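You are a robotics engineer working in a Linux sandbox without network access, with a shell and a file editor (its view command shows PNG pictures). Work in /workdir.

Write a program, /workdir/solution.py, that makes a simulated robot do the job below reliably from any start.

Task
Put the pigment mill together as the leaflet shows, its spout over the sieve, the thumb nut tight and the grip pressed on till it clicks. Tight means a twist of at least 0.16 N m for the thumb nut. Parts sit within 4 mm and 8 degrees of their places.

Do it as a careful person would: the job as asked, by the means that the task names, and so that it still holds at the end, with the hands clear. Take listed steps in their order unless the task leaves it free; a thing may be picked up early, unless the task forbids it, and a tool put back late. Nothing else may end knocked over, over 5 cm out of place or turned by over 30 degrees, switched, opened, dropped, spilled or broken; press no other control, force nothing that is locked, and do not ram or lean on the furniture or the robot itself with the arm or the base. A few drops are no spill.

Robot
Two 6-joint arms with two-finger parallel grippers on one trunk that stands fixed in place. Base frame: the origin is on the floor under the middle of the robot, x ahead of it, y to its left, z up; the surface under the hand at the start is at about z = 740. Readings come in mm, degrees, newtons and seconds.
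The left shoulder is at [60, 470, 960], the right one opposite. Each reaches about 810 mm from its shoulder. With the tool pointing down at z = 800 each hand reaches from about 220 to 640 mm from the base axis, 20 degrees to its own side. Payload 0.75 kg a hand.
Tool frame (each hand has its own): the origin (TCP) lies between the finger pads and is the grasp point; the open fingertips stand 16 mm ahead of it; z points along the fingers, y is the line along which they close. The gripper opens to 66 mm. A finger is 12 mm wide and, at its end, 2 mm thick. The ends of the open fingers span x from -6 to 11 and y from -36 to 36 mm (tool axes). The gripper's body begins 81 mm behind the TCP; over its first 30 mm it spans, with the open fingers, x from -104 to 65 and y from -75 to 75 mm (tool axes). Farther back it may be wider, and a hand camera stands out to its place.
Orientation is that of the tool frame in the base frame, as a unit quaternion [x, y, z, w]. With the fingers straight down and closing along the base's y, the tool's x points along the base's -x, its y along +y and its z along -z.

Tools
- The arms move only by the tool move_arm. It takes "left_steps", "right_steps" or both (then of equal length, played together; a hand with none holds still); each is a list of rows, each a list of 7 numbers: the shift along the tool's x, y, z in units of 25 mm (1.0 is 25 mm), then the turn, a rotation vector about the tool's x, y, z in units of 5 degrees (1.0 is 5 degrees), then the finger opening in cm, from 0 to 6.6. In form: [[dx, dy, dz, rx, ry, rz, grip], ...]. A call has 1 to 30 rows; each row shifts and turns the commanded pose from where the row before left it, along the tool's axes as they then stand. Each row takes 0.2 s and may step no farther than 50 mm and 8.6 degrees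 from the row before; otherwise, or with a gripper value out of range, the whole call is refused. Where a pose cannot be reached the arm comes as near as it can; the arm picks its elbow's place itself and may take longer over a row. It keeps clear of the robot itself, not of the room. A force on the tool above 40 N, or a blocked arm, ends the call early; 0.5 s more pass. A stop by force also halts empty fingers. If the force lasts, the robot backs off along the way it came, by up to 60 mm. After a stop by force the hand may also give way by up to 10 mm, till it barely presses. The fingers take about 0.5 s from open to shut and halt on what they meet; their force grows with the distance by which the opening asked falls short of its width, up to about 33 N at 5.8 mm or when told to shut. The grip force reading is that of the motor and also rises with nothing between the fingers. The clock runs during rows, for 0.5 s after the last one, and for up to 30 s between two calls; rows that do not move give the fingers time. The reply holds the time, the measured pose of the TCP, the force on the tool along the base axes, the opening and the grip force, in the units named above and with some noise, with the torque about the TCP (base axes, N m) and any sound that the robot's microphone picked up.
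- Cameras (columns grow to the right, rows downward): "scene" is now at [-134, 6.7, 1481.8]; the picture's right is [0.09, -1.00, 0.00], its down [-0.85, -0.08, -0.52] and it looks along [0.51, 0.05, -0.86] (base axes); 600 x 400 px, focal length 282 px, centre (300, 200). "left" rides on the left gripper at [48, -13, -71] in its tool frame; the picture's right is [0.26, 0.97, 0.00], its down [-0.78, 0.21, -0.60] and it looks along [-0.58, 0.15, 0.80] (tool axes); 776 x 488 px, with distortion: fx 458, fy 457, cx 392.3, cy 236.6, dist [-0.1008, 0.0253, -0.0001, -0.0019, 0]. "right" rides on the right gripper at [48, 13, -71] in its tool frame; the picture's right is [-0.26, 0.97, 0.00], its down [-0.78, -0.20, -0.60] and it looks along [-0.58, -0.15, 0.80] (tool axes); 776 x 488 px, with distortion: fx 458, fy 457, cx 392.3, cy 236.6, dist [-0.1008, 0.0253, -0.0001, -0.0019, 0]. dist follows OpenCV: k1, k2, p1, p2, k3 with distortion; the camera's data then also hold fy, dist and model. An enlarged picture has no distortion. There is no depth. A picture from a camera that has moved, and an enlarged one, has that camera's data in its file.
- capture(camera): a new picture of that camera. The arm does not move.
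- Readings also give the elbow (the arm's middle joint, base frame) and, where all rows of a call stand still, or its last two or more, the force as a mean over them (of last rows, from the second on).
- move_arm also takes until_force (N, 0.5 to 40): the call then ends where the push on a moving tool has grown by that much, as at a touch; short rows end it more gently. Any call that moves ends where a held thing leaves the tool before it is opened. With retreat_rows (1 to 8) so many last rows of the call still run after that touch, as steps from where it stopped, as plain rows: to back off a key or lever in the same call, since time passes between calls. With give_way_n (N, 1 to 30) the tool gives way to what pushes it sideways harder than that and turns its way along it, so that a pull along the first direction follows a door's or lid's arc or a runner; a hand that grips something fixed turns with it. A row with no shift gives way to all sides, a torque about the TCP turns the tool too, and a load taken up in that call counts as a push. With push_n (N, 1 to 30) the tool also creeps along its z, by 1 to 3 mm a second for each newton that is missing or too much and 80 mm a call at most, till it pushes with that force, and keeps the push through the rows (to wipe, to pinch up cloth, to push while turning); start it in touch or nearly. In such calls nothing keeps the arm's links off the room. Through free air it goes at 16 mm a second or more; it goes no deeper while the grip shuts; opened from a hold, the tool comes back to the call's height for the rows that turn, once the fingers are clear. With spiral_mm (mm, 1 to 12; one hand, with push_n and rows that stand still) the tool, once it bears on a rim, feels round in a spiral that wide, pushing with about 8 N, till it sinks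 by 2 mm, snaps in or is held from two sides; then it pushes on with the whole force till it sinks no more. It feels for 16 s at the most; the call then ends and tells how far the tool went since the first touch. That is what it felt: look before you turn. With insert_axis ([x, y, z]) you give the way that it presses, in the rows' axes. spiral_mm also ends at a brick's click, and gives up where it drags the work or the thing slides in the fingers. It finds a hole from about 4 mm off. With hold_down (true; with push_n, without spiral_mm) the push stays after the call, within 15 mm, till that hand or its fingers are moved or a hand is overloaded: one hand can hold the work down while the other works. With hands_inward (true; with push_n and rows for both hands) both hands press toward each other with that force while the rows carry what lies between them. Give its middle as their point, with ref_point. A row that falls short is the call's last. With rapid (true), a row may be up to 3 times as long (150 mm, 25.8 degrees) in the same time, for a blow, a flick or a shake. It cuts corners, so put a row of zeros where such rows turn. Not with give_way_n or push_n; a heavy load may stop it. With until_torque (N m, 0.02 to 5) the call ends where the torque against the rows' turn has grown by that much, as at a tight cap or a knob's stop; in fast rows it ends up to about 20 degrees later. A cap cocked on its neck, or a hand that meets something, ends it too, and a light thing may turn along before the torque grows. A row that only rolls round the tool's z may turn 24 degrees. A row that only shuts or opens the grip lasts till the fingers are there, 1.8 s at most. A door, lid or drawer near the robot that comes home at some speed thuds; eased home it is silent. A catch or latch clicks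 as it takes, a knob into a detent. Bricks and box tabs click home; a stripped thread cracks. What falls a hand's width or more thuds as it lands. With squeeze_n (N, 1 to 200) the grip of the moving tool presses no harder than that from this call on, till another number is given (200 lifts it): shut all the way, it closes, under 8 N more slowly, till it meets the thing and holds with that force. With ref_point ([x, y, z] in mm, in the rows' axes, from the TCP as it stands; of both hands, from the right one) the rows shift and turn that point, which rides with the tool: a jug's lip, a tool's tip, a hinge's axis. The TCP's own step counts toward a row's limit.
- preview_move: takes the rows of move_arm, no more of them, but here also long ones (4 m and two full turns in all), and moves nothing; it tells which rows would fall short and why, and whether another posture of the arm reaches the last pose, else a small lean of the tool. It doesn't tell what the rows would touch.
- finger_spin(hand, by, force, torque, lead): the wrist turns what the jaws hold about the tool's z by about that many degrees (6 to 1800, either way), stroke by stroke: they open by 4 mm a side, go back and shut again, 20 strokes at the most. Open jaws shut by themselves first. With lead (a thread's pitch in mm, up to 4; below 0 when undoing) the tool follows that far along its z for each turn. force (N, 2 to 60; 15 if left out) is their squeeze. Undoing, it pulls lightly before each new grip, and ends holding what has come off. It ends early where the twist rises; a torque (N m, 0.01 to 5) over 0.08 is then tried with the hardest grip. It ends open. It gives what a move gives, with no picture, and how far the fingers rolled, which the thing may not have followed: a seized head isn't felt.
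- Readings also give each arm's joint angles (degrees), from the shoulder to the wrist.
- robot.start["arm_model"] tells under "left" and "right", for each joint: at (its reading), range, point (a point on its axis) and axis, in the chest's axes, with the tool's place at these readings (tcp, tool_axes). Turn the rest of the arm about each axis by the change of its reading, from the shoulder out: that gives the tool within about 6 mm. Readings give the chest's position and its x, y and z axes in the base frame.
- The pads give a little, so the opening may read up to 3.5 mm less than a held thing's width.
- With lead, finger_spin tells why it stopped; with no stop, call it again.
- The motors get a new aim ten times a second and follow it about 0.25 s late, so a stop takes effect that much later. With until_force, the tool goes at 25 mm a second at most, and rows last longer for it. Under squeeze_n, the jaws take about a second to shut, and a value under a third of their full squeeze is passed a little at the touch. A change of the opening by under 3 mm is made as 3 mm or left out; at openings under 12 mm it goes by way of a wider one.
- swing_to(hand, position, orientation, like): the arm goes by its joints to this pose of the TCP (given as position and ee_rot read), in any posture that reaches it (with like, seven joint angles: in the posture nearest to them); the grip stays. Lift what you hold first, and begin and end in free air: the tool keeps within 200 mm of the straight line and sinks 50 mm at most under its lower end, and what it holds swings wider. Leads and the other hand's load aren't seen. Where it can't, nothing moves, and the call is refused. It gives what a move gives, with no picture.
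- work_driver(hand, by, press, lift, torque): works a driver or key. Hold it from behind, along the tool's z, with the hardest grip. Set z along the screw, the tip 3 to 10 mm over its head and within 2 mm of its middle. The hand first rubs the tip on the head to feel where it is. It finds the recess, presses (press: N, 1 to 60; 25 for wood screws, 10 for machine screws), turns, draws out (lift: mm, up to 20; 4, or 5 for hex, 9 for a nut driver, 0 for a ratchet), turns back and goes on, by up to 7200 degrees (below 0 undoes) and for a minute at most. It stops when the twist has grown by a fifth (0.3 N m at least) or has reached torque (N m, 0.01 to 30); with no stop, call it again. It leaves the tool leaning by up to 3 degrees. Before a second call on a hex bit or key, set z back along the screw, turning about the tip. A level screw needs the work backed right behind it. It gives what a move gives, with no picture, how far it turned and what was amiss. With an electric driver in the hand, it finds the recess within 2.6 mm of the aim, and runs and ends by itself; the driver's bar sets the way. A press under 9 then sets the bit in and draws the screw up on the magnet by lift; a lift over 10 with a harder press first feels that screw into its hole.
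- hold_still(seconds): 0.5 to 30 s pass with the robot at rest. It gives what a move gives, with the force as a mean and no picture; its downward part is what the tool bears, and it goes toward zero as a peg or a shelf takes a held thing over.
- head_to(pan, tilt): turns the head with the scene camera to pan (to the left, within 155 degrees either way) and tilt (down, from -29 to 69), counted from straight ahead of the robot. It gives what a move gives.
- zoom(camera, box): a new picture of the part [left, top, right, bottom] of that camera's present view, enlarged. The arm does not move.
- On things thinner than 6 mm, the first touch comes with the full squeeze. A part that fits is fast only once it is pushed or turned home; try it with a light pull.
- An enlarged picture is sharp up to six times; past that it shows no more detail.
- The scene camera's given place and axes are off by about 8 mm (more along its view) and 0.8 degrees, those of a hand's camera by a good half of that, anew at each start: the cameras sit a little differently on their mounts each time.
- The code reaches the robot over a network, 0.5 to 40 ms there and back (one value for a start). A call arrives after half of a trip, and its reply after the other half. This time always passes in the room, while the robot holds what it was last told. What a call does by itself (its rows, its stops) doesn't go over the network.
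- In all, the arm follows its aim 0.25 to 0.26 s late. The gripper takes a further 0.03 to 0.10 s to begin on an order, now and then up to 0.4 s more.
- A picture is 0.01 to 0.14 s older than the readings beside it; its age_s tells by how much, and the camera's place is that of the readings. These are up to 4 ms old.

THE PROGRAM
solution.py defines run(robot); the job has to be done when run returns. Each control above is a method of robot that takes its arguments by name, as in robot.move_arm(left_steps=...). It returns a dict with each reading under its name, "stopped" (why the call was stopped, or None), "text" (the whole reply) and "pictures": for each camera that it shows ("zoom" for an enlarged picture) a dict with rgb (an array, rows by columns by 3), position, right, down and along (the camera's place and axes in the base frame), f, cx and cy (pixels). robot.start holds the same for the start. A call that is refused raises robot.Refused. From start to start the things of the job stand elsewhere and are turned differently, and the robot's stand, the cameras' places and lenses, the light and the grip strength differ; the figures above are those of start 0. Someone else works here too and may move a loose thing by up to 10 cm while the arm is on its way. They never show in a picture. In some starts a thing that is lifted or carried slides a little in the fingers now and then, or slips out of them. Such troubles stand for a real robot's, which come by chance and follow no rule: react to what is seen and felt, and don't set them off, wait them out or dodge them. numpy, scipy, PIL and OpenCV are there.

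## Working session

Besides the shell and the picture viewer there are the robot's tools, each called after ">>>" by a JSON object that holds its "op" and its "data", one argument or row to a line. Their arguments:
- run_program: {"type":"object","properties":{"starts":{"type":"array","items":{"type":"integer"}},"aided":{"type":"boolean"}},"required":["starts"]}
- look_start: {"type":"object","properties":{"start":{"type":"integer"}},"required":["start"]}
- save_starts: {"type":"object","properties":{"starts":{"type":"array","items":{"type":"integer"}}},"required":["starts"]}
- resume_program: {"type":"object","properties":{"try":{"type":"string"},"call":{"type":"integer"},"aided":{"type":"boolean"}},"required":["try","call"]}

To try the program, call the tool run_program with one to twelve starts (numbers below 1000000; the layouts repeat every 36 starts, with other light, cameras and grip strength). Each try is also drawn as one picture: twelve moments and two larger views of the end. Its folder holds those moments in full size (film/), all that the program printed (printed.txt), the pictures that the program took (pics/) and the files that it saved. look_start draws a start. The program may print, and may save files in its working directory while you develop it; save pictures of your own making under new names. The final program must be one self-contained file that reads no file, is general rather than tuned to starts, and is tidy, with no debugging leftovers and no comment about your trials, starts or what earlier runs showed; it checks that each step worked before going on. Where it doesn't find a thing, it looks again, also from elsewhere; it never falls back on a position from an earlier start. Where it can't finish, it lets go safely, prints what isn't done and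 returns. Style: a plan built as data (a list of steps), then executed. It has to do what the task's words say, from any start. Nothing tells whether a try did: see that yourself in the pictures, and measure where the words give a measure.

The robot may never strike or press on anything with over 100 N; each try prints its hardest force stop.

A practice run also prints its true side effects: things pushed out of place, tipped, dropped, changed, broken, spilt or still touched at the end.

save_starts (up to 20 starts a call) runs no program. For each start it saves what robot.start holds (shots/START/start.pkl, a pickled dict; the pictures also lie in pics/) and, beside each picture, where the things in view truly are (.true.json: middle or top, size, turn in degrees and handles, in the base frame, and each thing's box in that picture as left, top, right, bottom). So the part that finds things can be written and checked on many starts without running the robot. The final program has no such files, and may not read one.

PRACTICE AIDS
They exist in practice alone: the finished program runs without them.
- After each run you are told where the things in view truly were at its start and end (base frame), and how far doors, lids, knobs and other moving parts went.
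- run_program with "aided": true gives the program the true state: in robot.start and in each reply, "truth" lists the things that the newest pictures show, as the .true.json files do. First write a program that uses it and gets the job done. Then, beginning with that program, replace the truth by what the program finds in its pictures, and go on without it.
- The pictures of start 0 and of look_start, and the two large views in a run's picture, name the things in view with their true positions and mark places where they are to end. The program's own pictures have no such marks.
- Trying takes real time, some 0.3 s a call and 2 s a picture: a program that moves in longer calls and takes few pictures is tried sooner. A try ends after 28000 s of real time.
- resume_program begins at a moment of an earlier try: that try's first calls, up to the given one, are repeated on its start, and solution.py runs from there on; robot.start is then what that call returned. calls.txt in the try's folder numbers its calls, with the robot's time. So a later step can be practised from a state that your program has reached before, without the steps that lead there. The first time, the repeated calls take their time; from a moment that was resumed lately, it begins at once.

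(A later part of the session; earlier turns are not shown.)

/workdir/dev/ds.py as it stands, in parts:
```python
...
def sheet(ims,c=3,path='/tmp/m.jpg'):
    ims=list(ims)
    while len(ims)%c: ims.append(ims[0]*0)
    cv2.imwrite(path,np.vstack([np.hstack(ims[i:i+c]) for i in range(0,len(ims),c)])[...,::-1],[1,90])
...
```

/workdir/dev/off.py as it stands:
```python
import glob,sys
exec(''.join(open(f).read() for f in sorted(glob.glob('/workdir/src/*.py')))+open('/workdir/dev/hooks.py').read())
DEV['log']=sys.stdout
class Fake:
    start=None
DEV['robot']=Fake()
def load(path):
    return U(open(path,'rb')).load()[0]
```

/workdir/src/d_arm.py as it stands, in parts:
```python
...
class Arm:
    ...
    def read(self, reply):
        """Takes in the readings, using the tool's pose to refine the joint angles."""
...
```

>>> {"op": "run_program", "data": {
  "starts": [36,37,38,39,40,41,42,43,44,45],
  "aided": true
}}

```text
start 36: the program ran to its end; ended at 15 s after 17 calls; force stops 0; side effects: none; picture: runs/021_start36/film.png
truly, at the start (base frame, mm): china cup middle [609.0, -310.0, 764.0], turned -23.0 degrees; brass sieve middle [334.0, -283.0, 762.0], turned -4.0 degrees; copper pan middle [576.0, 361.0, 763.0], turned -155.0 degrees; grey bed stone middle [401.0, 375.0, 768.0], turned -9.0 degrees; red runner stone middle [392.0, 284.0, 769.0], turned -3.0 degrees; crank arm middle [539.0, -253.0, 780.0], turned -90.0 degrees; brass collar middle [399.0, 147.0, 759.0], turned 20.0 degrees; thumb nut middle [385.0, -376.0, 760.0], turned 138.0 degrees; wooden grip middle [285.0, -219.0, 761.0], turned 146.0 degrees; mill stand middle [474.0, 0.0, 835.0], turned -90.0 degrees; mill work board middle [444.0, 5.0, 751.0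], turned -90.0 degrees; blue work t-shirt middle [482.0, 552.0, 784.0], its own corners (two of the hem, then the upper outer ends) [[576.0, 560.0, 744.0], [472.0, 533.0, 742.0], [563.0, 681.0, 752.0], [551.0, 493.0, 741.0]], the middle of its top edge [372.0, 584.0, 744.0], 12% lying open
truly, at the end (base frame, mm): china cup middle [609.0, -310.0, 764.0], turned -23.0 degrees; brass sieve middle [334.0, -283.0, 762.0], turned -4.0 degrees; copper pan middle [576.0, 361.0, 763.0], turned -155.0 degrees; grey bed stone middle [401.0, 375.0, 768.0], turned -9.0 degrees; red runner stone middle [392.0, 284.0, 769.0], turned -3.0 degrees; crank arm middle [539.0, -253.0, 780.0], turned -90.0 degrees; brass collar middle [399.0, 147.0, 759.0], turned 20.0 degrees; thumb nut middle [385.0, -376.0, 760.0], turned 138.0 degrees; wooden grip middle [285.0, -219.0, 761.0], turned 146.0 degrees; blue work t-shirt middle [482.0, 552.0, 784.0], its own corners (two of the hem, then the upper outer ends) [[576.0, 560.0, 744.0], [472.0, 533.0, 742.0], [563.0, 681.0, 752.0], [551.0, 493.0, 741.0]], the middle of its top edge [372.0, 584.0, 744.0], 12% lying open

start 37: the program ran to its end; ended at 15 s after 17 calls; force stops 0; side effects: none; picture: runs/021_start37/film.png
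truly, at the start (base frame, mm): china cup middle [513.0, -335.0, 769.0], turned 41.0 degrees; brass sieve middle [421.0, -208.0, 762.0], turned -89.0 degrees; copper pan middle [619.0, 307.0, 763.0], turned -90.0 degrees; grey bed stone middle [511.0, 328.0, 768.0], turned 132.0 degrees; red runner stone middle [463.0, 174.0, 769.0], turned 55.0 degrees; crank arm middle [639.0, -253.0, 780.0], turned -90.0 degrees; brass collar middle [712.0, 279.0, 747.0], turned 80.0 degrees; thumb nut middle [493.0, -151.0, 760.0], turned 60.0 degrees; wooden grip middle [413.0, -266.0, 765.0], turned 8.0 degrees; mill work board middle [544.0, 5.0, 751.0], turned -90.0 degrees; mill stand middle [574.0, 0.0, 835.0], turned -90.0 degrees
truly, at the end (base frame, mm): china cup middle [513.0, -335.0, 769.0], turned 41.0 degrees; brass sieve middle [421.0, -208.0, 762.0], turned -89.0 degrees; copper pan middle [619.0, 307.0, 763.0], turned -90.0 degrees; grey bed stone middle [511.0, 328.0, 768.0], turned 132.0 degrees; red runner stone middle [463.0, 174.0, 769.0], turned 55.0 degrees; crank arm middle [639.0, -253.0, 780.0], turned -90.0 degrees; brass collar middle [712.0, 279.0, 747.0], turned 80.0 degrees; thumb nut middle [493.0, -151.0, 760.0], turned 60.0 degrees; wooden grip middle [413.0, -266.0, 765.0], turned 8.0 degrees

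start 38: the program ran to its end; ended at 15 s after 17 calls; force stops 0; side effects: none; picture: runs/021_start38/film.png
truly, at the start (base frame, mm): china cup middle [380.0, -162.0, 769.0], turned -105.0 degrees; brass sieve middle [333.0, -89.0, 758.0], turned -87.0 degrees; copper pan middle [601.0, 373.0, 763.0], turned 158.0 degrees; grey bed stone middle [407.0, 337.0, 768.0], turned -175.0 degrees; red runner stone middle [468.0, 420.0, 765.0], turned 98.0 degrees; crank arm middle [589.0, -253.0, 780.0], turned -90.0 degrees; brass collar middle [413.0, 240.0, 759.0], turned -107.0 degrees; thumb nut middle [451.0, -269.0, 760.0], turned 36.0 degrees; wooden grip middle [444.0, -149.0, 765.0], turned 160.0 degrees; mill work board middle [494.0, 5.0, 751.0], turned -90.0 degrees; mill stand middle [524.0, 0.0, 835.0], turned -90.0 degrees; blue work t-shirt middle [532.0, 552.0, 784.0], its own corners (two of the hem, then the upper outer ends) [[626.0, 560.0, 744.0], [522.0, 533.0, 742.0], [613.0, 681.0, 752.0], [601.0, 493.0, 741.0]], the middle of its top edge [422.0, 584.0, 744.0], 12% lying open
truly, at the end (base frame, mm): china cup middle [380.0, -162.0, 769.0], turned -105.0 degrees; brass sieve middle [333.0, -89.0, 758.0], turned -87.0 degrees; copper pan middle [601.0, 373.0, 763.0], turned 158.0 degrees; grey bed stone middle [407.0, 337.0, 768.0], turned -175.0 degrees; red runner stone middle [468.0, 420.0, 765.0], turned 98.0 degrees; crank arm middle [589.0, -253.0, 780.0], turned -90.0 degrees; brass collar middle [413.0, 240.0, 759.0], turned -107.0 degrees; thumb nut middle [451.0, -269.0, 760.0], turned 36.0 degrees; wooden grip middle [444.0, -149.0, 765.0], turned 160.0 degrees

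start 39: the program ran to its end; ended at 15 s after 17 calls; force stops 0; side effects: none; picture: runs/021_start39/film.png
truly, at the start (base frame, mm): china cup middle [350.0, 1.0, 769.0], turned -25.0 degrees; brass sieve middle [280.0, 130.0, 757.0], turned -163.0 degrees; copper pan middle [550.0, 522.0, 763.0], turned 9.0 degrees; grey bed stone middle [356.0, 554.0, 768.0], turned 87.0 degrees; red runner stone middle [416.0, 409.0, 769.0], turned 172.0 degrees; crank arm middle [539.0, -103.0, 780.0], turned -90.0 degrees; brass collar middle [434.0, 515.0, 759.0], turned 0.0 degrees; thumb nut middle [361.0, 87.0, 760.0], turned 35.0 degrees; wooden grip middle [310.0, -169.0, 765.0], turned -110.0 degrees; mill work board middle [444.0, 155.0, 751.0], turned -90.0 degrees; mill stand middle [474.0, 150.0, 835.0], turned -90.0 degrees
truly, at the end (base frame, mm): china cup middle [350.0, 1.0, 769.0], turned -25.0 degrees; brass sieve middle [280.0, 130.0, 757.0], turned -163.0 degrees; copper pan middle [550.0, 522.0, 763.0], turned 9.0 degrees; grey bed stone middle [356.0, 554.0, 768.0], turned 87.0 degrees; red runner stone middle [416.0, 409.0, 769.0], turned 172.0 degrees; crank arm middle [539.0, -103.0, 780.0], turned -90.0 degrees; brass collar middle [434.0, 515.0, 759.0], turned 0.0 degrees; thumb nut middle [361.0, 87.0, 760.0], turned 35.0 degrees; wooden grip middle [310.0, -169.0, 765.0], turned -110.0 degrees

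start 40: the program ran to its end; ended at 15 s after 17 calls; force stops 0; side effects: none; picture: runs/021_start40/film.png
truly, at the start (base frame, mm): china cup middle [332.0, -371.0, 769.0], turned -118.0 degrees; brass sieve middle [466.0, -256.0, 762.0], turned -75.0 degrees; copper pan middle [600.0, 337.0, 763.0], turned -171.0 degrees; grey bed stone middle [545.0, 145.0, 768.0], turned -165.0 degrees; red runner stone middle [409.0, 143.0, 769.0], turned 0.0 degrees; crank arm middle [539.0, -253.0, 780.0], turned -90.0 degrees; brass collar middle [423.0, 239.0, 759.0], turned 1.0 degrees; thumb nut middle [465.0, -325.0, 760.0], turned -104.0 degrees; wooden grip middle [646.0, -309.0, 753.0], turned 148.0 degrees; mill stand middle [474.0, 0.0, 835.0], turned -90.0 degrees; mill work board middle [444.0, 5.0, 751.0], turned -90.0 degrees
truly, at the end (base frame, mm): china cup middle [332.0, -371.0, 769.0], turned -118.0 degrees; brass sieve middle [466.0, -256.0, 762.0], turned -75.0 degrees; copper pan middle [600.0, 337.0, 763.0], turned -171.0 degrees; grey bed stone middle [545.0, 145.0, 768.0], turned -165.0 degrees; red runner stone middle [409.0, 143.0, 769.0], turned 0.0 degrees; crank arm middle [539.0, -253.0, 780.0], turned -90.0 degrees; brass collar middle [423.0, 239.0, 759.0], turned 1.0 degrees; thumb nut middle [465.0, -325.0, 760.0], turned -104.0 degrees; wooden grip middle [646.0, -309.0, 753.0], turned 148.0 degrees; blue work t-shirt middle [482.0, 552.0, 784.0], its own corners (two of the hem, then the upper outer ends) [[576.0, 560.0, 744.0], [472.0, 533.0, 742.0], [563.0, 681.0, 752.0], [551.0, 493.0, 741.0]], the middle of its top edge [372.0, 584.0, 744.0], 12% lying open

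start 41: the program ran to its end; ended at 14 s after 17 calls; force stops 0; side effects: none; picture: runs/021_start41/film.png
truly, at the start (base frame, mm): china cup middle [413.0, -71.0, 769.0], turned -5.0 degrees; brass sieve middle [477.0, -271.0, 762.0], turned 96.0 degrees; copper pan middle [664.0, 351.0, 763.0], turned 161.0 degrees; grey bed stone middle [483.0, 335.0, 768.0], turned 46.0 degrees; red runner stone middle [610.0, 471.0, 765.0], turned 97.0 degrees; crank arm middle [639.0, -203.0, 780.0], turned -90.0 degrees; brass collar middle [489.0, 198.0, 759.0], turned -1.0 degrees; thumb nut middle [455.0, -140.0, 760.0], turned -43.0 degrees; wooden grip middle [494.0, -418.0, 753.0], turned 83.0 degrees; mill stand middle [574.0, 50.0, 835.0], turned -90.0 degrees; mill work board middle [544.0, 55.0, 751.0], turned -90.0 degrees
truly, at the end (base frame, mm): china cup middle [413.0, -71.0, 769.0], turned -5.0 degrees; brass sieve middle [477.0, -271.0, 762.0], turned 96.0 degrees; copper pan middle [664.0, 351.0, 763.0], turned 161.0 degrees; grey bed stone middle [483.0, 335.0, 768.0], turned 46.0 degrees; red runner stone middle [610.0, 471.0, 765.0], turned 97.0 degrees; crank arm middle [639.0, -203.0, 780.0], turned -90.0 degrees; brass collar middle [489.0, 198.0, 759.0], turned -1.0 degrees; thumb nut middle [455.0, -140.0, 760.0], turned -43.0 degrees; wooden grip middle [494.0, -418.0, 753.0], turned 83.0 degrees

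start 42: the program ran to its end; ended at 15 s after 21 calls; force stops 0; side effects: none; picture: runs/021_start42/film.png
truly, at the start (base frame, mm): china cup middle [368.0, -339.0, 769.0], turned -113.0 degrees; brass sieve middle [656.0, -280.0, 758.0], turned -112.0 degrees; copper pan middle [624.0, 375.0, 763.0], turned -102.0 degrees; grey bed stone middle [452.0, 467.0, 765.0], turned 73.0 degrees; red runner stone middle [455.0, 297.0, 769.0], turned 110.0 degrees; crank arm middle [589.0, -203.0, 780.0], turned -90.0 degrees; brass collar middle [594.0, 232.0, 759.0], turned 7.0 degrees; thumb nut middle [439.0, -217.0, 760.0], turned 134.0 degrees; wooden grip middle [379.0, -30.0, 765.0], turned 21.0 degrees; mill stand middle [524.0, 50.0, 835.0], turned -90.0 degrees; mill work board middle [494.0, 55.0, 751.0], turned -90.0 degrees
truly, at the end (base frame, mm): china cup middle [368.0, -339.0, 769.0], turned -113.0 degrees; brass sieve middle [656.0, -280.0, 758.0], turned -112.0 degrees; copper pan middle [624.0, 375.0, 763.0], turned -102.0 degrees; grey bed stone middle [452.0, 467.0, 765.0], turned 73.0 degrees; red runner stone middle [455.0, 297.0, 769.0], turned 110.0 degrees; crank arm middle [589.0, -203.0, 780.0], turned -90.0 degrees; brass collar middle [594.0, 232.0, 759.0], turned 7.0 degrees; thumb nut middle [439.0, -217.0, 760.0], turned 134.0 degrees; wooden grip middle [379.0, -30.0, 765.0], turned 21.0 degrees

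start 43: the program ran to its end; ended at 14 s after 17 calls; force stops 0; side effects: none; picture: runs/021_start43/film.png
truly, at the start (base frame, mm): china cup middle [660.0, -228.0, 764.0], turned -75.0 degrees; brass sieve middle [381.0, 52.0, 762.0], turned -63.0 degrees; copper pan middle [593.0, 343.0, 763.0], turned 175.0 degrees; grey bed stone middle [568.0, 242.0, 768.0], turned -180.0 degrees; red runner stone middle [427.0, 207.0, 769.0], turned 149.0 degrees; crank arm middle [589.0, -203.0, 780.0], turned -90.0 degrees; brass collar middle [449.0, 292.0, 759.0], turned -100.0 degrees; thumb nut middle [417.0, -34.0, 760.0], turned 53.0 degrees; wooden grip middle [324.0, -133.0, 757.0], turned 132.0 degrees; mill stand middle [524.0, 50.0, 835.0], turned -90.0 degrees; mill work board middle [494.0, 55.0, 751.0], turned -90.0 degrees; blue work t-shirt middle [532.0, 603.0, 784.0], its own corners (two of the hem, then the upper outer ends) [[626.0, 611.0, 744.0], [521.0, 584.0, 742.0], [612.0, 731.0, 752.0], [601.0, 543.0, 741.0]], the middle of its top edge [422.0, 634.0, 744.0], 12% lying open
truly, at the end (base frame, mm): china cup middle [660.0, -228.0, 764.0], turned -75.0 degrees; brass sieve middle [381.0, 52.0, 762.0], turned -63.0 degrees; copper pan middle [593.0, 343.0, 763.0], turned 175.0 degrees; grey bed stone middle [568.0, 242.0, 768.0], turned -180.0 degrees; red runner stone middle [427.0, 207.0, 769.0], turned 149.0 degrees; crank arm middle [589.0, -203.0, 780.0], turned -90.0 degrees; brass collar middle [449.0, 292.0, 759.0], turned -100.0 degrees; thumb nut middle [417.0, -34.0, 760.0], turned 53.0 degrees; wooden grip middle [324.0, -133.0, 757.0], turned 132.0 degrees

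start 44: the program ran to its end; ended at 15 s after 21 calls; force stops 0; side effects: none; picture: runs/021_start44/film.png
truly, at the start (base frame, mm): china cup middle [359.0, -384.0, 769.0], turned -47.0 degrees; brass sieve middle [436.0, -581.0, 762.0], turned 6.0 degrees; copper pan middle [621.0, 144.0, 760.0], turned 43.0 degrees; grey bed stone middle [445.0, 147.0, 768.0], turned 4.0 degrees; red runner stone middle [387.0, 67.0, 769.0], turned -177.0 degrees; crank arm middle [539.0, -453.0, 780.0], turned -90.0 degrees; brass collar middle [522.0, -34.0, 759.0], turned 149.0 degrees; thumb nut middle [316.0, -584.0, 760.0], turned 72.0 degrees; wooden grip middle [562.0, -240.0, 765.0], turned 129.0 degrees; mill stand middle [474.0, -200.0, 835.0], turned -90.0 degrees; mill work board middle [444.0, -195.0, 751.0], turned -90.0 degrees; mill leaflet middle [739.0, -257.0, 873.0], turned -96.0 degrees
truly, at the end (base frame, mm): china cup middle [359.0, -384.0, 769.0], turned -47.0 degrees; brass sieve middle [436.0, -581.0, 762.0], turned 6.0 degrees; copper pan middle [621.0, 144.0, 760.0], turned 43.0 degrees; grey bed stone middle [445.0, 147.0, 768.0], turned 4.0 degrees; red runner stone middle [387.0, 67.0, 769.0], turned -177.0 degrees; crank arm middle [539.0, -453.0, 780.0], turned -90.0 degrees; brass collar middle [522.0, -34.0, 759.0], turned 149.0 degrees; thumb nut middle [316.0, -584.0, 760.0], turned 72.0 degrees; wooden grip middle [562.0, -240.0, 765.0], turned 129.0 degrees; blue work t-shirt middle [482.0, 353.0, 784.0], its own corners (two of the hem, then the upper outer ends) [[576.0, 361.0, 744.0], [471.0, 334.0, 742.0], [563.0, 481.0, 752.0], [551.0, 293.0, 741.0]], the middle of its top edge [372.0,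 384.0, 744.0], 12% lying open

start 45: the program ran to its end; ended at 15 s after 24 calls; force stops 0; side effects: none; picture: runs/021_start45/film.png
truly, at the start (base frame, mm): china cup middle [281.0, 30.0, 765.0], turned -33.0 degrees; brass sieve middle [308.0, -83.0, 762.0], turned -132.0 degrees; copper pan middle [573.0, 459.0, 763.0], turned 80.0 degrees; grey bed stone middle [347.0, 527.0, 768.0], turned -18.0 degrees; red runner stone middle [392.0, 355.0, 769.0], turned -54.0 degrees; crank arm middle [539.0, -103.0, 780.0], turned -90.0 degrees; brass collar middle [568.0, 323.0, 759.0], turned 23.0 degrees; thumb nut middle [283.0, -234.0, 753.0], turned -61.0 degrees; wooden grip middle [427.0, -128.0, 765.0], turned 109.0 degrees; mill stand middle [474.0, 150.0, 835.0], turned -90.0 degrees; mill work board middle [444.0, 155.0, 751.0], turned -90.0 degrees; blue work t-shirt middle [482.0, 703.0, 784.0], its own corners (two of the hem, then the upper outer ends) [[576.0, 711.0, 744.0], [471.0, 684.0, 742.0], [562.0, 831.0, 752.0], [551.0, 643.0, 741.0]], the middle of its top edge [372.0, 734.0, 744.0], 12% lying open
truly, at the end (base frame, mm): china cup middle [281.0, 30.0, 765.0], turned -33.0 degrees; brass sieve middle [308.0, -83.0, 762.0], turned -132.0 degrees; copper pan middle [573.0, 459.0, 763.0], turned 80.0 degrees; grey bed stone middle [347.0, 527.0, 768.0], turned -18.0 degrees; red runner stone middle [392.0, 355.0, 769.0], turned -54.0 degrees; crank arm middle [539.0, -103.0, 780.0], turned -90.0 degrees; brass collar middle [568.0, 323.0, 759.0], turned 23.0 degrees; thumb nut middle [283.0, -234.0, 753.0], turned -61.0 degrees; wooden grip middle [427.0, -128.0, 765.0], turned 109.0 degrees
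```

>>> {"op": "run_program", "data": {
  "starts": [46,47,48,49,50,51,52,53,54,55],
  "aided": true
}}

```text
start 46: the program ran to its end; ended at 15 s after 17 calls; force stops 0; side effects: none; picture: runs/022_start46/film.png
truly, at the start (base frame, mm): china cup middle [451.0, -261.0, 769.0], turned -98.0 degrees; brass sieve middle [284.0, -105.0, 758.0], turned 59.0 degrees; copper pan middle [569.0, 351.0, 763.0], turned -91.0 degrees; grey bed stone middle [344.0, 268.0, 768.0], turned -103.0 degrees; red runner stone middle [471.0, 231.0, 769.0], turned 124.0 degrees; crank arm middle [539.0, -253.0, 780.0], turned -90.0 degrees; brass collar middle [438.0, 415.0, 754.0], turned -38.0 degrees; thumb nut middle [284.0, -306.0, 753.0], turned -155.0 degrees; wooden grip middle [375.0, -36.0, 765.0], turned 19.0 degrees; mill stand middle [474.0, 0.0, 835.0], turned -90.0 degrees; mill work board middle [444.0, 5.0, 751.0], turned -90.0 degrees; blue work t-shirt middle [482.0, 553.0, 784.0], its own corners (two of the hem, then the upper outer ends) [[576.0, 561.0, 744.0], [471.0, 534.0, 742.0], [563.0, 681.0, 752.0], [551.0, 493.0, 741.0]], the middle of its top edge [372.0, 584.0, 744.0], 12% lying open
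truly, at the end (base frame, mm): china cup middle [451.0, -261.0, 769.0], turned -98.0 degrees; brass sieve middle [284.0, -105.0, 758.0], turned 59.0 degrees; copper pan middle [569.0, 351.0, 763.0], turned -91.0 degrees; grey bed stone middle [344.0, 268.0, 768.0], turned -103.0 degrees; red runner stone middle [471.0, 231.0, 769.0], turned 124.0 degrees; crank arm middle [539.0, -253.0, 780.0], turned -90.0 degrees; brass collar middle [438.0, 415.0, 754.0], turned -38.0 degrees; thumb nut middle [284.0, -306.0, 753.0], turned -155.0 degrees; wooden grip middle [375.0, -36.0, 765.0], turned 19.0 degrees; blue work t-shirt middle [482.0, 553.0, 784.0], its own corners (two of the hem, then the upper outer ends) [[576.0, 561.0, 744.0], [471.0, 534.0, 742.0], [563.0, 681.0, 752.0], [551.0, 493.0, 741.0]], the middle of its top edge [372.0, 584.0, 744.0], 12% lying open

start 47: the program ran to its end; ended at 16 s after 17 calls; force stops 0; side effects: none; picture: runs/022_start47/film.png
truly, at the start (base frame, mm): china cup middle [554.0, -431.0, 769.0], turned -148.0 degrees; brass sieve middle [300.0, -146.0, 762.0], turned -45.0 degrees; copper pan middle [611.0, 247.0, 761.0], turned 16.0 degrees; grey bed stone middle [355.0, 340.0, 768.0], turned 103.0 degrees; red runner stone middle [396.0, 138.0, 769.0], turned -147.0 degrees; crank arm middle [539.0, -303.0, 780.0], turned -90.0 degrees; brass collar middle [448.0, 232.0, 759.0], turned -6.0 degrees; thumb nut middle [322.0, -231.0, 760.0], turned 47.0 degrees; wooden grip middle [476.0, -454.0, 760.0], turned -88.0 degrees; mill stand middle [474.0, -50.0, 835.0], turned -90.0 degrees; mill work board middle [444.0, -45.0, 751.0], turned -90.0 degrees
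truly, at the end (base frame, mm): china cup middle [554.0, -431.0, 769.0], turned -148.0 degrees; brass sieve middle [300.0, -146.0, 762.0], turned -45.0 degrees; copper pan middle [611.0, 247.0, 761.0], turned 16.0 degrees; grey bed stone middle [355.0, 340.0, 768.0], turned 103.0 degrees; red runner stone middle [396.0, 138.0, 769.0], turned -147.0 degrees; crank arm middle [539.0, -303.0, 780.0], turned -90.0 degrees; brass collar middle [448.0, 232.0, 759.0], turned -6.0 degrees; thumb nut middle [322.0, -231.0, 760.0], turned 47.0 degrees; wooden grip middle [476.0, -454.0, 760.0], turned -88.0 degrees; blue work t-shirt middle [482.0, 503.0, 784.0], its own corners (two of the hem, then the upper outer ends) [[576.0, 511.0, 744.0], [471.0, 484.0, 742.0], [563.0, 631.0, 752.0], [551.0, 443.0, 741.0]], the middle of its top edge [372.0, 534.0, 744.0], 12% lying open

start 48: the program ran to its end; ended at 15 s after 24 calls; force stops 0; side effects: none; picture: runs/022_start48/film.png
truly, at the start (base frame, mm): china cup middle [364.0, -381.0, 769.0], turned 28.0 degrees; brass sieve middle [328.0, -241.0, 762.0], turned 28.0 degrees; copper pan middle [569.0, 347.0, 763.0], turned -28.0 degrees; grey bed stone middle [394.0, 375.0, 768.0], turned -80.0 degrees; red runner stone middle [397.0, 242.0, 769.0], turned -108.0 degrees; crank arm middle [539.0, -253.0, 780.0], turned -90.0 degrees; brass collar middle [406.0, 148.0, 759.0], turned -26.0 degrees; thumb nut middle [278.0, -386.0, 755.0], turned 91.0 degrees; wooden grip middle [474.0, -214.0, 765.0], turned -132.0 degrees; mill stand middle [474.0, 0.0, 835.0], turned -90.0 degrees; mill work board middle [444.0, 5.0, 751.0], turned -90.0 degrees; mill leaflet middle [728.0, 39.0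, 873.0], turned -92.0 degrees; blue work t-shirt middle [482.0, 553.0, 784.0], its own corners (two of the hem, then the upper outer ends) [[576.0, 561.0, 744.0], [471.0, 534.0, 742.0], [563.0, 681.0, 752.0], [551.0, 493.0, 741.0]], the middle of its top edge [372.0, 584.0, 744.0], 12% lying open
truly, at the end (base frame, mm): china cup middle [364.0, -381.0, 769.0], turned 28.0 degrees; brass sieve middle [328.0, -241.0, 762.0], turned 28.0 degrees; copper pan middle [569.0, 347.0, 763.0], turned -28.0 degrees; grey bed stone middle [394.0, 375.0, 768.0], turned -80.0 degrees; red runner stone middle [397.0, 242.0, 769.0], turned -108.0 degrees; crank arm middle [539.0, -253.0, 780.0], turned -90.0 degrees; brass collar middle [406.0, 148.0, 759.0], turned -26.0 degrees; thumb nut middle [278.0, -386.0, 755.0], turned 91.0 degrees; wooden grip middle [474.0, -214.0, 765.0], turned -132.0 degrees; blue work t-shirt middle [482.0, 553.0, 784.0], its own corners (two of the hem, then the upper outer ends) [[576.0, 561.0, 744.0], [471.0, 534.0, 742.0], [563.0, 681.0, 752.0], [551.0, 493.0, 741.0]], the middle of its top edge [372.0, 584.0, 744.0], 12% lying open

start 49: the program ran to its end; ended at 15 s after 17 calls; force stops 0; side effects: none; picture: runs/022_start49/film.png
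truly, at the start (base frame, mm): china cup middle [318.0, -202.0, 769.0], turned -153.0 degrees; brass sieve middle [307.0, 10.0, 762.0], turned -121.0 degrees; copper pan middle [507.0, 254.0, 763.0], turned 105.0 degrees; grey bed stone middle [388.0, 370.0, 768.0], turned 5.0 degrees; red runner stone middle [357.0, 230.0, 769.0], turned 116.0 degrees; crank arm middle [539.0, -253.0, 780.0], turned -90.0 degrees; brass collar middle [344.0, 145.0, 759.0], turned -165.0 degrees; thumb nut middle [314.0, -86.0, 760.0], turned 107.0 degrees; wooden grip middle [442.0, -378.0, 765.0], turned -107.0 degrees; mill stand middle [474.0, 0.0, 835.0], turned -90.0 degrees; mill work board middle [444.0, 5.0, 751.0], turned -90.0 degrees
truly, at the end (base frame, mm): china cup middle [318.0, -202.0, 769.0], turned -153.0 degrees; brass sieve middle [307.0, 10.0, 762.0], turned -121.0 degrees; copper pan middle [507.0, 254.0, 763.0], turned 105.0 degrees; grey bed stone middle [388.0, 370.0, 768.0], turned 5.0 degrees; red runner stone middle [357.0, 230.0, 769.0], turned 116.0 degrees; crank arm middle [539.0, -253.0, 780.0], turned -90.0 degrees; brass collar middle [344.0, 145.0, 759.0], turned -165.0 degrees; thumb nut middle [314.0, -86.0, 760.0], turned 107.0 degrees; wooden grip middle [442.0, -378.0, 765.0], turned -107.0 degrees; blue work t-shirt middle [482.0, 552.0, 784.0], its own corners (two of the hem, then the upper outer ends) [[576.0, 560.0, 744.0], [472.0, 533.0, 742.0], [563.0, 681.0, 752.0], [551.0, 493.0, 741.0]], the middle of its top edge [372.0, 584.0, 744.0], 12% lying open

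start 50: the program ran to its end; ended at 15 s after 24 calls; force stops 0; side effects: none; picture: runs/022_start50/film.png
truly, at the start (base frame, mm): china cup middle [444.0, -264.0, 769.0], turned 77.0 degrees; brass sieve middle [347.0, -99.0, 762.0], turned 97.0 degrees; copper pan middle [557.0, 377.0, 763.0], turned -164.0 degrees; grey bed stone middle [405.0, 328.0, 768.0], turned 31.0 degrees; red runner stone middle [418.0, 220.0, 769.0], turned -65.0 degrees; crank arm middle [539.0, -203.0, 780.0], turned -90.0 degrees; brass collar middle [345.0, 468.0, 753.0], turned -32.0 degrees; thumb nut middle [300.0, -218.0, 760.0], turned 94.0 degrees; wooden grip middle [335.0, -352.0, 761.0], turned -98.0 degrees; mill stand middle [474.0, 50.0, 835.0], turned -90.0 degrees; mill work board middle [444.0, 55.0, 751.0], turned -90.0 degrees; blue work t-shirt middle [482.0, 602.0, 784.0], its own corners (two of the hem, then the upper outer ends) [[576.0, 610.0, 744.0], [472.0, 583.0, 742.0], [563.0, 731.0, 752.0], [551.0, 543.0, 741.0]], the middle of its top edge [372.0, 634.0, 744.0], 12% lying open
truly, at the end (base frame, mm): china cup middle [444.0, -264.0, 769.0], turned 77.0 degrees; brass sieve middle [347.0, -99.0, 762.0], turned 97.0 degrees; copper pan middle [557.0, 377.0, 763.0], turned -164.0 degrees; grey bed stone middle [405.0, 328.0, 768.0], turned 31.0 degrees; red runner stone middle [418.0, 220.0, 769.0], turned -65.0 degrees; crank arm middle [539.0, -203.0, 780.0], turned -90.0 degrees; brass collar middle [345.0, 468.0, 753.0], turned -32.0 degrees; thumb nut middle [300.0, -218.0, 760.0], turned 94.0 degrees; wooden grip middle [335.0, -352.0, 761.0], turned -98.0 degrees

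start 51: the program ran to its end; ended at 16 s after 21 calls; force stops 0; side effects: none; picture: runs/022_start51/film.png
truly, at the start (base frame, mm): china cup middle [454.0, -272.0, 769.0], turned -76.0 degrees; brass sieve middle [442.0, -177.0, 762.0], turned 40.0 degrees; copper pan middle [565.0, 352.0, 763.0], turned 70.0 degrees; grey bed stone middle [371.0, 292.0, 768.0], turned -170.0 degrees; red runner stone middle [546.0, 186.0, 769.0], turned 177.0 degrees; crank arm middle [539.0, -253.0, 780.0], turned -90.0 degrees; brass collar middle [458.0, 190.0, 759.0], turned -15.0 degrees; thumb nut middle [342.0, 17.0, 760.0], turned -16.0 degrees; wooden grip middle [487.0, -384.0, 765.0], turned 82.0 degrees; mill stand middle [474.0, 0.0, 835.0], turned -90.0 degrees; mill work board middle [444.0, 5.0, 751.0], turned -90.0 degrees
truly, at the end (base frame, mm): china cup middle [454.0, -272.0, 769.0], turned -76.0 degrees; brass sieve middle [442.0, -177.0, 762.0], turned 40.0 degrees; copper pan middle [565.0, 352.0, 763.0], turned 70.0 degrees; grey bed stone middle [371.0, 292.0, 768.0], turned -170.0 degrees; red runner stone middle [546.0, 186.0, 769.0], turned 177.0 degrees; crank arm middle [539.0, -253.0, 780.0], turned -90.0 degrees; brass collar middle [458.0, 190.0, 759.0], turned -15.0 degrees; thumb nut middle [342.0, 17.0, 760.0], turned -16.0 degrees; wooden grip middle [487.0, -384.0, 765.0], turned 82.0 degrees; blue work t-shirt middle [482.0, 552.0, 784.0], its own corners (two of the hem, then the upper outer ends) [[576.0, 560.0, 744.0], [472.0, 533.0, 742.0], [563.0, 681.0, 752.0], [551.0, 493.0, 741.0]], the middle of its top edge [372.0, 584.0, 744.0], 12% lying open

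start 52: the program ran to its end; ended at 16 s after 24 calls; force stops 0; side effects: none; picture: runs/022_start52/film.png
truly, at the start (base frame, mm): china cup middle [331.0, -330.0, 769.0], turned 43.0 degrees; brass sieve middle [301.0, -53.0, 762.0], turned -88.0 degrees; copper pan middle [519.0, 357.0, 763.0], turned -90.0 degrees; grey bed stone middle [388.0, 327.0, 768.0], turned 104.0 degrees; red runner stone middle [625.0, 322.0, 757.0], turned 146.0 degrees; crank arm middle [539.0, -203.0, 780.0], turned -90.0 degrees; brass collar middle [523.0, 194.0, 759.0], turned 127.0 degrees; thumb nut middle [566.0, 90.0, 760.0], turned 119.0 degrees; wooden grip middle [244.0, -105.0, 753.0], turned -33.0 degrees; mill stand middle [474.0, 50.0, 835.0], turned -90.0 degrees; mill work board middle [444.0, 55.0, 751.0], turned -90.0 degrees; mill leaflet middle [710.0, 39.0, 873.0], turned -89.0 degrees
truly, at the end (base frame, mm): china cup middle [331.0, -330.0, 769.0], turned 43.0 degrees; brass sieve middle [301.0, -53.0, 762.0], turned -88.0 degrees; copper pan middle [519.0, 357.0, 763.0], turned -90.0 degrees; grey bed stone middle [388.0, 327.0, 768.0], turned 104.0 degrees; red runner stone middle [625.0, 322.0, 757.0], turned 146.0 degrees; crank arm middle [539.0, -203.0, 780.0], turned -90.0 degrees; brass collar middle [523.0, 194.0, 759.0], turned 127.0 degrees; thumb nut middle [566.0, 90.0, 760.0], turned 119.0 degrees; wooden grip middle [244.0, -105.0, 753.0], turned -33.0 degrees

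start 53: the program ran to its end; ended at 16 s after 17 calls; force stops 0; side effects: none; picture: runs/022_start53/film.png
truly, at the start (base frame, mm): china cup middle [448.0, -340.0, 769.0], turned -100.0 degrees; brass sieve middle [373.0, 49.0, 762.0], turned 22.0 degrees; copper pan middle [563.0, 309.0, 763.0], turned -100.0 degrees; grey bed stone middle [410.0, 253.0, 768.0], turned -105.0 degrees; red runner stone middle [397.0, 147.0, 769.0], turned -80.0 degrees; crank arm middle [589.0, -303.0, 780.0], turned -90.0 degrees; brass collar middle [600.0, 140.0, 759.0], turned 70.0 degrees; thumb nut middle [333.0, -179.0, 751.0], turned -89.0 degrees; wooden grip middle [495.0, -190.0, 765.0], turned -105.0 degrees; mill stand middle [524.0, -50.0, 835.0], turned -90.0 degrees; mill work board middle [494.0, -45.0, 751.0], turned -90.0 degrees
truly, at the end (base frame, mm): china cup middle [448.0, -340.0, 769.0], turned -100.0 degrees; brass sieve middle [373.0, 49.0, 762.0], turned 22.0 degrees; copper pan middle [563.0, 309.0, 763.0], turned -100.0 degrees; grey bed stone middle [410.0, 253.0, 768.0], turned -105.0 degrees; red runner stone middle [397.0, 147.0, 769.0], turned -80.0 degrees; crank arm middle [589.0, -303.0, 780.0], turned -90.0 degrees; brass collar middle [600.0, 140.0, 759.0], turned 70.0 degrees; thumb nut middle [333.0, -179.0, 751.0], turned -89.0 degrees; wooden grip middle [495.0, -190.0, 765.0], turned -105.0 degrees

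start 54: the program ran to its end; ended at 15 s after 17 calls; force stops 0; side effects: none; picture: runs/022_start54/film.png
truly, at the start (base frame, mm): china cup middle [394.0, -352.0, 769.0], turned -166.0 degrees; brass sieve middle [400.0, -91.0, 762.0], turned -92.0 degrees; copper pan middle [647.0, 357.0, 763.0], turned 53.0 degrees; grey bed stone middle [403.0, 403.0, 768.0], turned 168.0 degrees; red runner stone middle [446.0, 313.0, 769.0], turned -115.0 degrees; crank arm middle [589.0, -253.0, 780.0], turned -90.0 degrees; brass collar middle [523.0, 376.0, 759.0], turned 18.0 degrees; thumb nut middle [372.0, -215.0, 760.0], turned -120.0 degrees; wooden grip middle [387.0, -159.0, 765.0], turned 49.0 degrees; mill stand middle [524.0, 0.0, 835.0], turned -90.0 degrees; mill work board middle [494.0, 5.0, 751.0], turned -90.0 degrees; blue work t-shirt middle [532.0, 552.0, 784.0], its own corners (two of the hem, then the upper outer ends) [[626.0, 560.0, 744.0], [522.0, 533.0, 742.0], [613.0, 681.0, 752.0], [601.0, 493.0, 741.0]], the middle of its top edge [422.0, 584.0, 744.0], 12% lying open
truly, at the end (base frame, mm): china cup middle [394.0, -352.0, 769.0], turned -166.0 degrees; brass sieve middle [400.0, -91.0, 762.0], turned -92.0 degrees; copper pan middle [647.0, 357.0, 763.0], turned 53.0 degrees; grey bed stone middle [403.0, 403.0, 768.0], turned 168.0 degrees; red runner stone middle [446.0, 313.0, 769.0], turned -115.0 degrees; crank arm middle [589.0, -253.0, 780.0], turned -90.0 degrees; brass collar middle [523.0, 376.0, 759.0], turned 18.0 degrees; thumb nut middle [372.0, -215.0, 760.0], turned -120.0 degrees; wooden grip middle [387.0, -159.0, 765.0], turned 49.0 degrees

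start 55: the program ran to its end; ended at 15 s after 17 calls; force stops 0; side effects: none; picture: runs/022_start55/film.png
truly, at the start (base frame, mm): china cup middle [476.0, -303.0, 769.0], turned -173.0 degrees; brass sieve middle [412.0, -62.0, 762.0], turned 125.0 degrees; copper pan middle [553.0, 191.0, 763.0], turned 26.0 degrees; grey bed stone middle [418.0, 158.0, 768.0], turned -61.0 degrees; red runner stone middle [547.0, 323.0, 769.0], turned -166.0 degrees; crank arm middle [589.0, -253.0, 780.0], turned -90.0 degrees; brass collar middle [516.0, 412.0, 756.0], turned 28.0 degrees; thumb nut middle [330.0, -78.0, 751.0], turned -51.0 degrees; wooden grip middle [601.0, -366.0, 765.0], turned 157.0 degrees; mill stand middle [524.0, 0.0, 835.0], turned -90.0 degrees; mill work board middle [494.0, 5.0, 751.0], turned -90.0 degrees
truly, at the end (base frame, mm): china cup middle [476.0, -303.0, 769.0], turned -173.0 degrees; brass sieve middle [412.0, -62.0, 762.0], turned 125.0 degrees; copper pan middle [553.0, 191.0, 763.0], turned 26.0 degrees; grey bed stone middle [418.0, 158.0, 768.0], turned -61.0 degrees; red runner stone middle [547.0, 323.0, 769.0], turned -166.0 degrees; crank arm middle [589.0, -253.0, 780.0], turned -90.0 degrees; brass collar middle [516.0, 412.0, 756.0], turned 28.0 degrees; thumb nut middle [330.0, -78.0, 751.0], turned -51.0 degrees; wooden grip middle [601.0, -366.0, 765.0], turned 157.0 degrees
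```

```bash
cd /workdir; mkdir -p data/survey; for d in runs/02[12]_start*; do n=${d##*start}; cp $d/survey.pkl data/survey/$n.pkl; echo $n $(grep " stand " $d/log.txt | cut -c1-150 | tr '\n' ' '); done
```

```text
36 [17 13s 22] #2 stand 0.69 [17 13s 22] stand [483.67 48.51 752. ] -89.81850432124979 eye [-2.89 -0. 3.81 0. 0.27 -0.18]
37 [17 13s 19] #2 stand 0.69 [17 13s 19] stand [574.68 30.93 752. ] -90.20232429394648 eye [ 0.06 0. -0.08 0.52 0.31 0.2 ]
38 [17 13s 22] #2 stand 0.67 [17 13s 22] stand [521.47 48.63 752. ] -90.00373306325646 eye [-13.82 -0.01 18.34 0.25 0.27 0. ]
39 [17 13s 20] #2 stand 0.67 [17 13s 20] stand [473. 192.38 752. ] -89.63747897029118 eye [ 9.2 0.01 -12.24 -0.19 -0.66 -0.36]
40 [17 13s 18] #2 stand 0.67 [17 13s 18] stand [480.83 40.8 752. ] -89.44514191329661 eye [-18.59 0.02 24.57 0.39 0.06 -0.55]
41 [17 13s 19] #2 stand 0.64 [17 13s 19] stand [577.31 92.09 752. ] -89.81478574093597 eye [-0.47 0. 0.62 -0.39 -0.03 -0.19]
42 [21 13s 23] #2 stand 0.67 [21 13s 23] stand [533.01 88.43 752. ] -90.19552258018263 eye [ 2.92 0. -3.87 0.64 -0.52 0.2 ]
43 [17 12s 19] #2 stand 0.69 [17 12s 19] stand [519.69 88.05 752. ] -89.52139109388742 eye [-2.78 -0. 3.71 -0.37 0.12 -0.48]
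44 [21 13s 23] #2 stand 0.71 [21 13s 23] stand [ 477.46 -163.23 752. ] -89.92649316456202 eye [ 6.8 0.01 -8.98 0.91 0.12 -0.07]
45 [24 13s 23] #2 stand 0.71 [24 13s 23] stand [479.47 191.12 752. ] -90.24158960045396 eye [ 1.84 -0. -2.44 0.02 -0.12 0.24]
46 [17 13s 22] #2 stand 0.68 [17 13s 22] stand [473.61 41.35 752. ] -89.9937315162418 eye [ 5.77 -0.01 -7.64 -0.42 -0.19 -0.01]
47 [17 13s 23] #2 stand 0.67 [17 13s 23] stand [475.13 -11.17 752. ] -89.80040908958651 eye [ 0.5 -0. -0.67 0.38 0. -0.2 ]
48 [24 13s 24] #2 stand 0.73 [24 13s 24] stand [472.64 47.39 752. ] -89.51794673474923 eye [ 4.14 -0. -5.47 -0.02 -1.1 -0.48]
49 [17 13s 19] #2 stand 0.71 [17 13s 19] stand [477.18 45.14 752. ] -90.37879377263961 eye [ 2.8 0. -3.71 0.12 0.45 0.38]
50 [24 12s 24] #2 stand 0.72 [24 12s 24] stand [480.06 90.45 752. ] -90.35394988955143 eye [ 12.85 0. -16.99 0.35 -0.52 0.35]
51 [21 13s 24] #2 stand 0.68 [21 13s 24] stand [491.55 56.36 752. ] -89.75829789120206 eye [-3.29 0. 4.35 0.94 0.94 -0.24]
52 [24 13s 25] #2 stand 0.73 [24 13s 25] stand [479.44 94.53 752. ] -90.18427759592366 eye [-6.15 0. 8.13 0.16 -0.12 0.18]
53 [17 13s 23] #2 stand 0.68 [17 13s 23] stand [522.87 -12.45 752. ] -89.70769891744145 eye [ 1.33 -0. -1.76 0.28 -0.72 -0.29]
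54 [17 13s 21] #2 stand 0.66 [17 13s 21] stand [526.33 36.35 752. ] -90.36247130261596 eye [-4.65 0. 6.15 0. -0.18 0.36]
55 [17 13s 19] #2 stand 0.73 [17 13s 19] stand [534.01 47.79 752. ] -89.90594306206934 eye [ 3.74 0. -4.94 0.57 0.2 -0.09]
```

```bash
cd /workdir; stat -c '%y %n' runs/02[12]_start*/log.txt | cut -c12-19,36-; cat > /tmp/s.py <<'E'
exec(open('/workdir/dev/ds.py').read())
ims=[]
for n in (36,44,52,45):
    s=pickle.load(open(f'data/survey/{n}.pkl','rb')); rgb=s['view'][0]; print(n,rgb.shape,s['view'][1])
    ims.append(cv2.resize(rgb,(1000,600),interpolation=cv2.INTER_AREA))
sheet(ims,2)
E
python3 /tmp/s.py; python3 -c "
import pickle
for n in range(36,56):
    s=pickle.load(open(f'/workdir/data/survey/{n}.pkl','rb'))
    print(n,[(k.split()[-1],t['tilt']) for k,t in s['truth'].items() if t.get('tilt') and 'leaf' not in k])
"
```

```text
20:41:30 runs/021_start36/log.txt
20:41:43 runs/021_start37/log.txt
20:41:30 runs/021_start38/log.txt
20:41:07 runs/021_start39/log.txt
20:41:45 runs/021_start40/log.txt
20:41:24 runs/021_start41/log.txt
20:41:10 runs/021_start42/log.txt
20:41:07 runs/021_start43/log.txt
20:41:09 runs/021_start44/log.txt
20:41:31 runs/021_start45/log.txt
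20:42:39 runs/022_start46/log.txt
20:42:40 runs/022_start47/log.txt
20:42:42 runs/022_start48/log.txt
20:43:12 runs/022_start49/log.txt
20:42:42 runs/022_start50/log.txt
20:43:02 runs/022_start51/log.txt
20:43:03 runs/022_start52/log.txt
20:43:00 runs/022_start53/log.txt
20:42:58 runs/022_start54/log.txt
20:43:12 runs/022_start55/log.txt
36 (800, 2400, 3) [1375.6 1375.6]
44 (1200, 2400, 3) [1713.1 1713.1]
52 (1200, 3000, 3) [1842.8 1842.8]
45 (1200, 3000, 3) [1886.9 1886.9]
36 [('cup', 22), ('grip', 63)]
37 [('grip', 86)]
38 [('sieve', 27), ('stone', 18), ('grip', 86)]
39 [('sieve', 23), ('grip', 86)]
40 [('pan', 10), ('grip', 86)]
41 [('stone', 17), ('grip', 86)]
42 [('sieve', 25), ('stone', 20), ('grip', 86)]
43 [('cup', 22), ('grip', 103)]
44 [('pan', 8), ('grip', 86)]
45 [('cup', 25), ('nut', 43), ('grip', 86)]
46 [('sieve', 28), ('collar', 30), ('nut', 46), ('grip', 86)]
47 [('pan', 8), ('grip', 113)]
48 [('nut', 90), ('grip', 86)]
49 [('grip', 84)]
50 [('collar', 26), ('grip', 60)]
51 [('grip', 86)]
52 [('grip', 86)]
53 [('nut', 22), ('grip', 86)]
54 [('grip', 86)]
55 [('collar', 38), ('nut', 19), ('grip', 86)]
```

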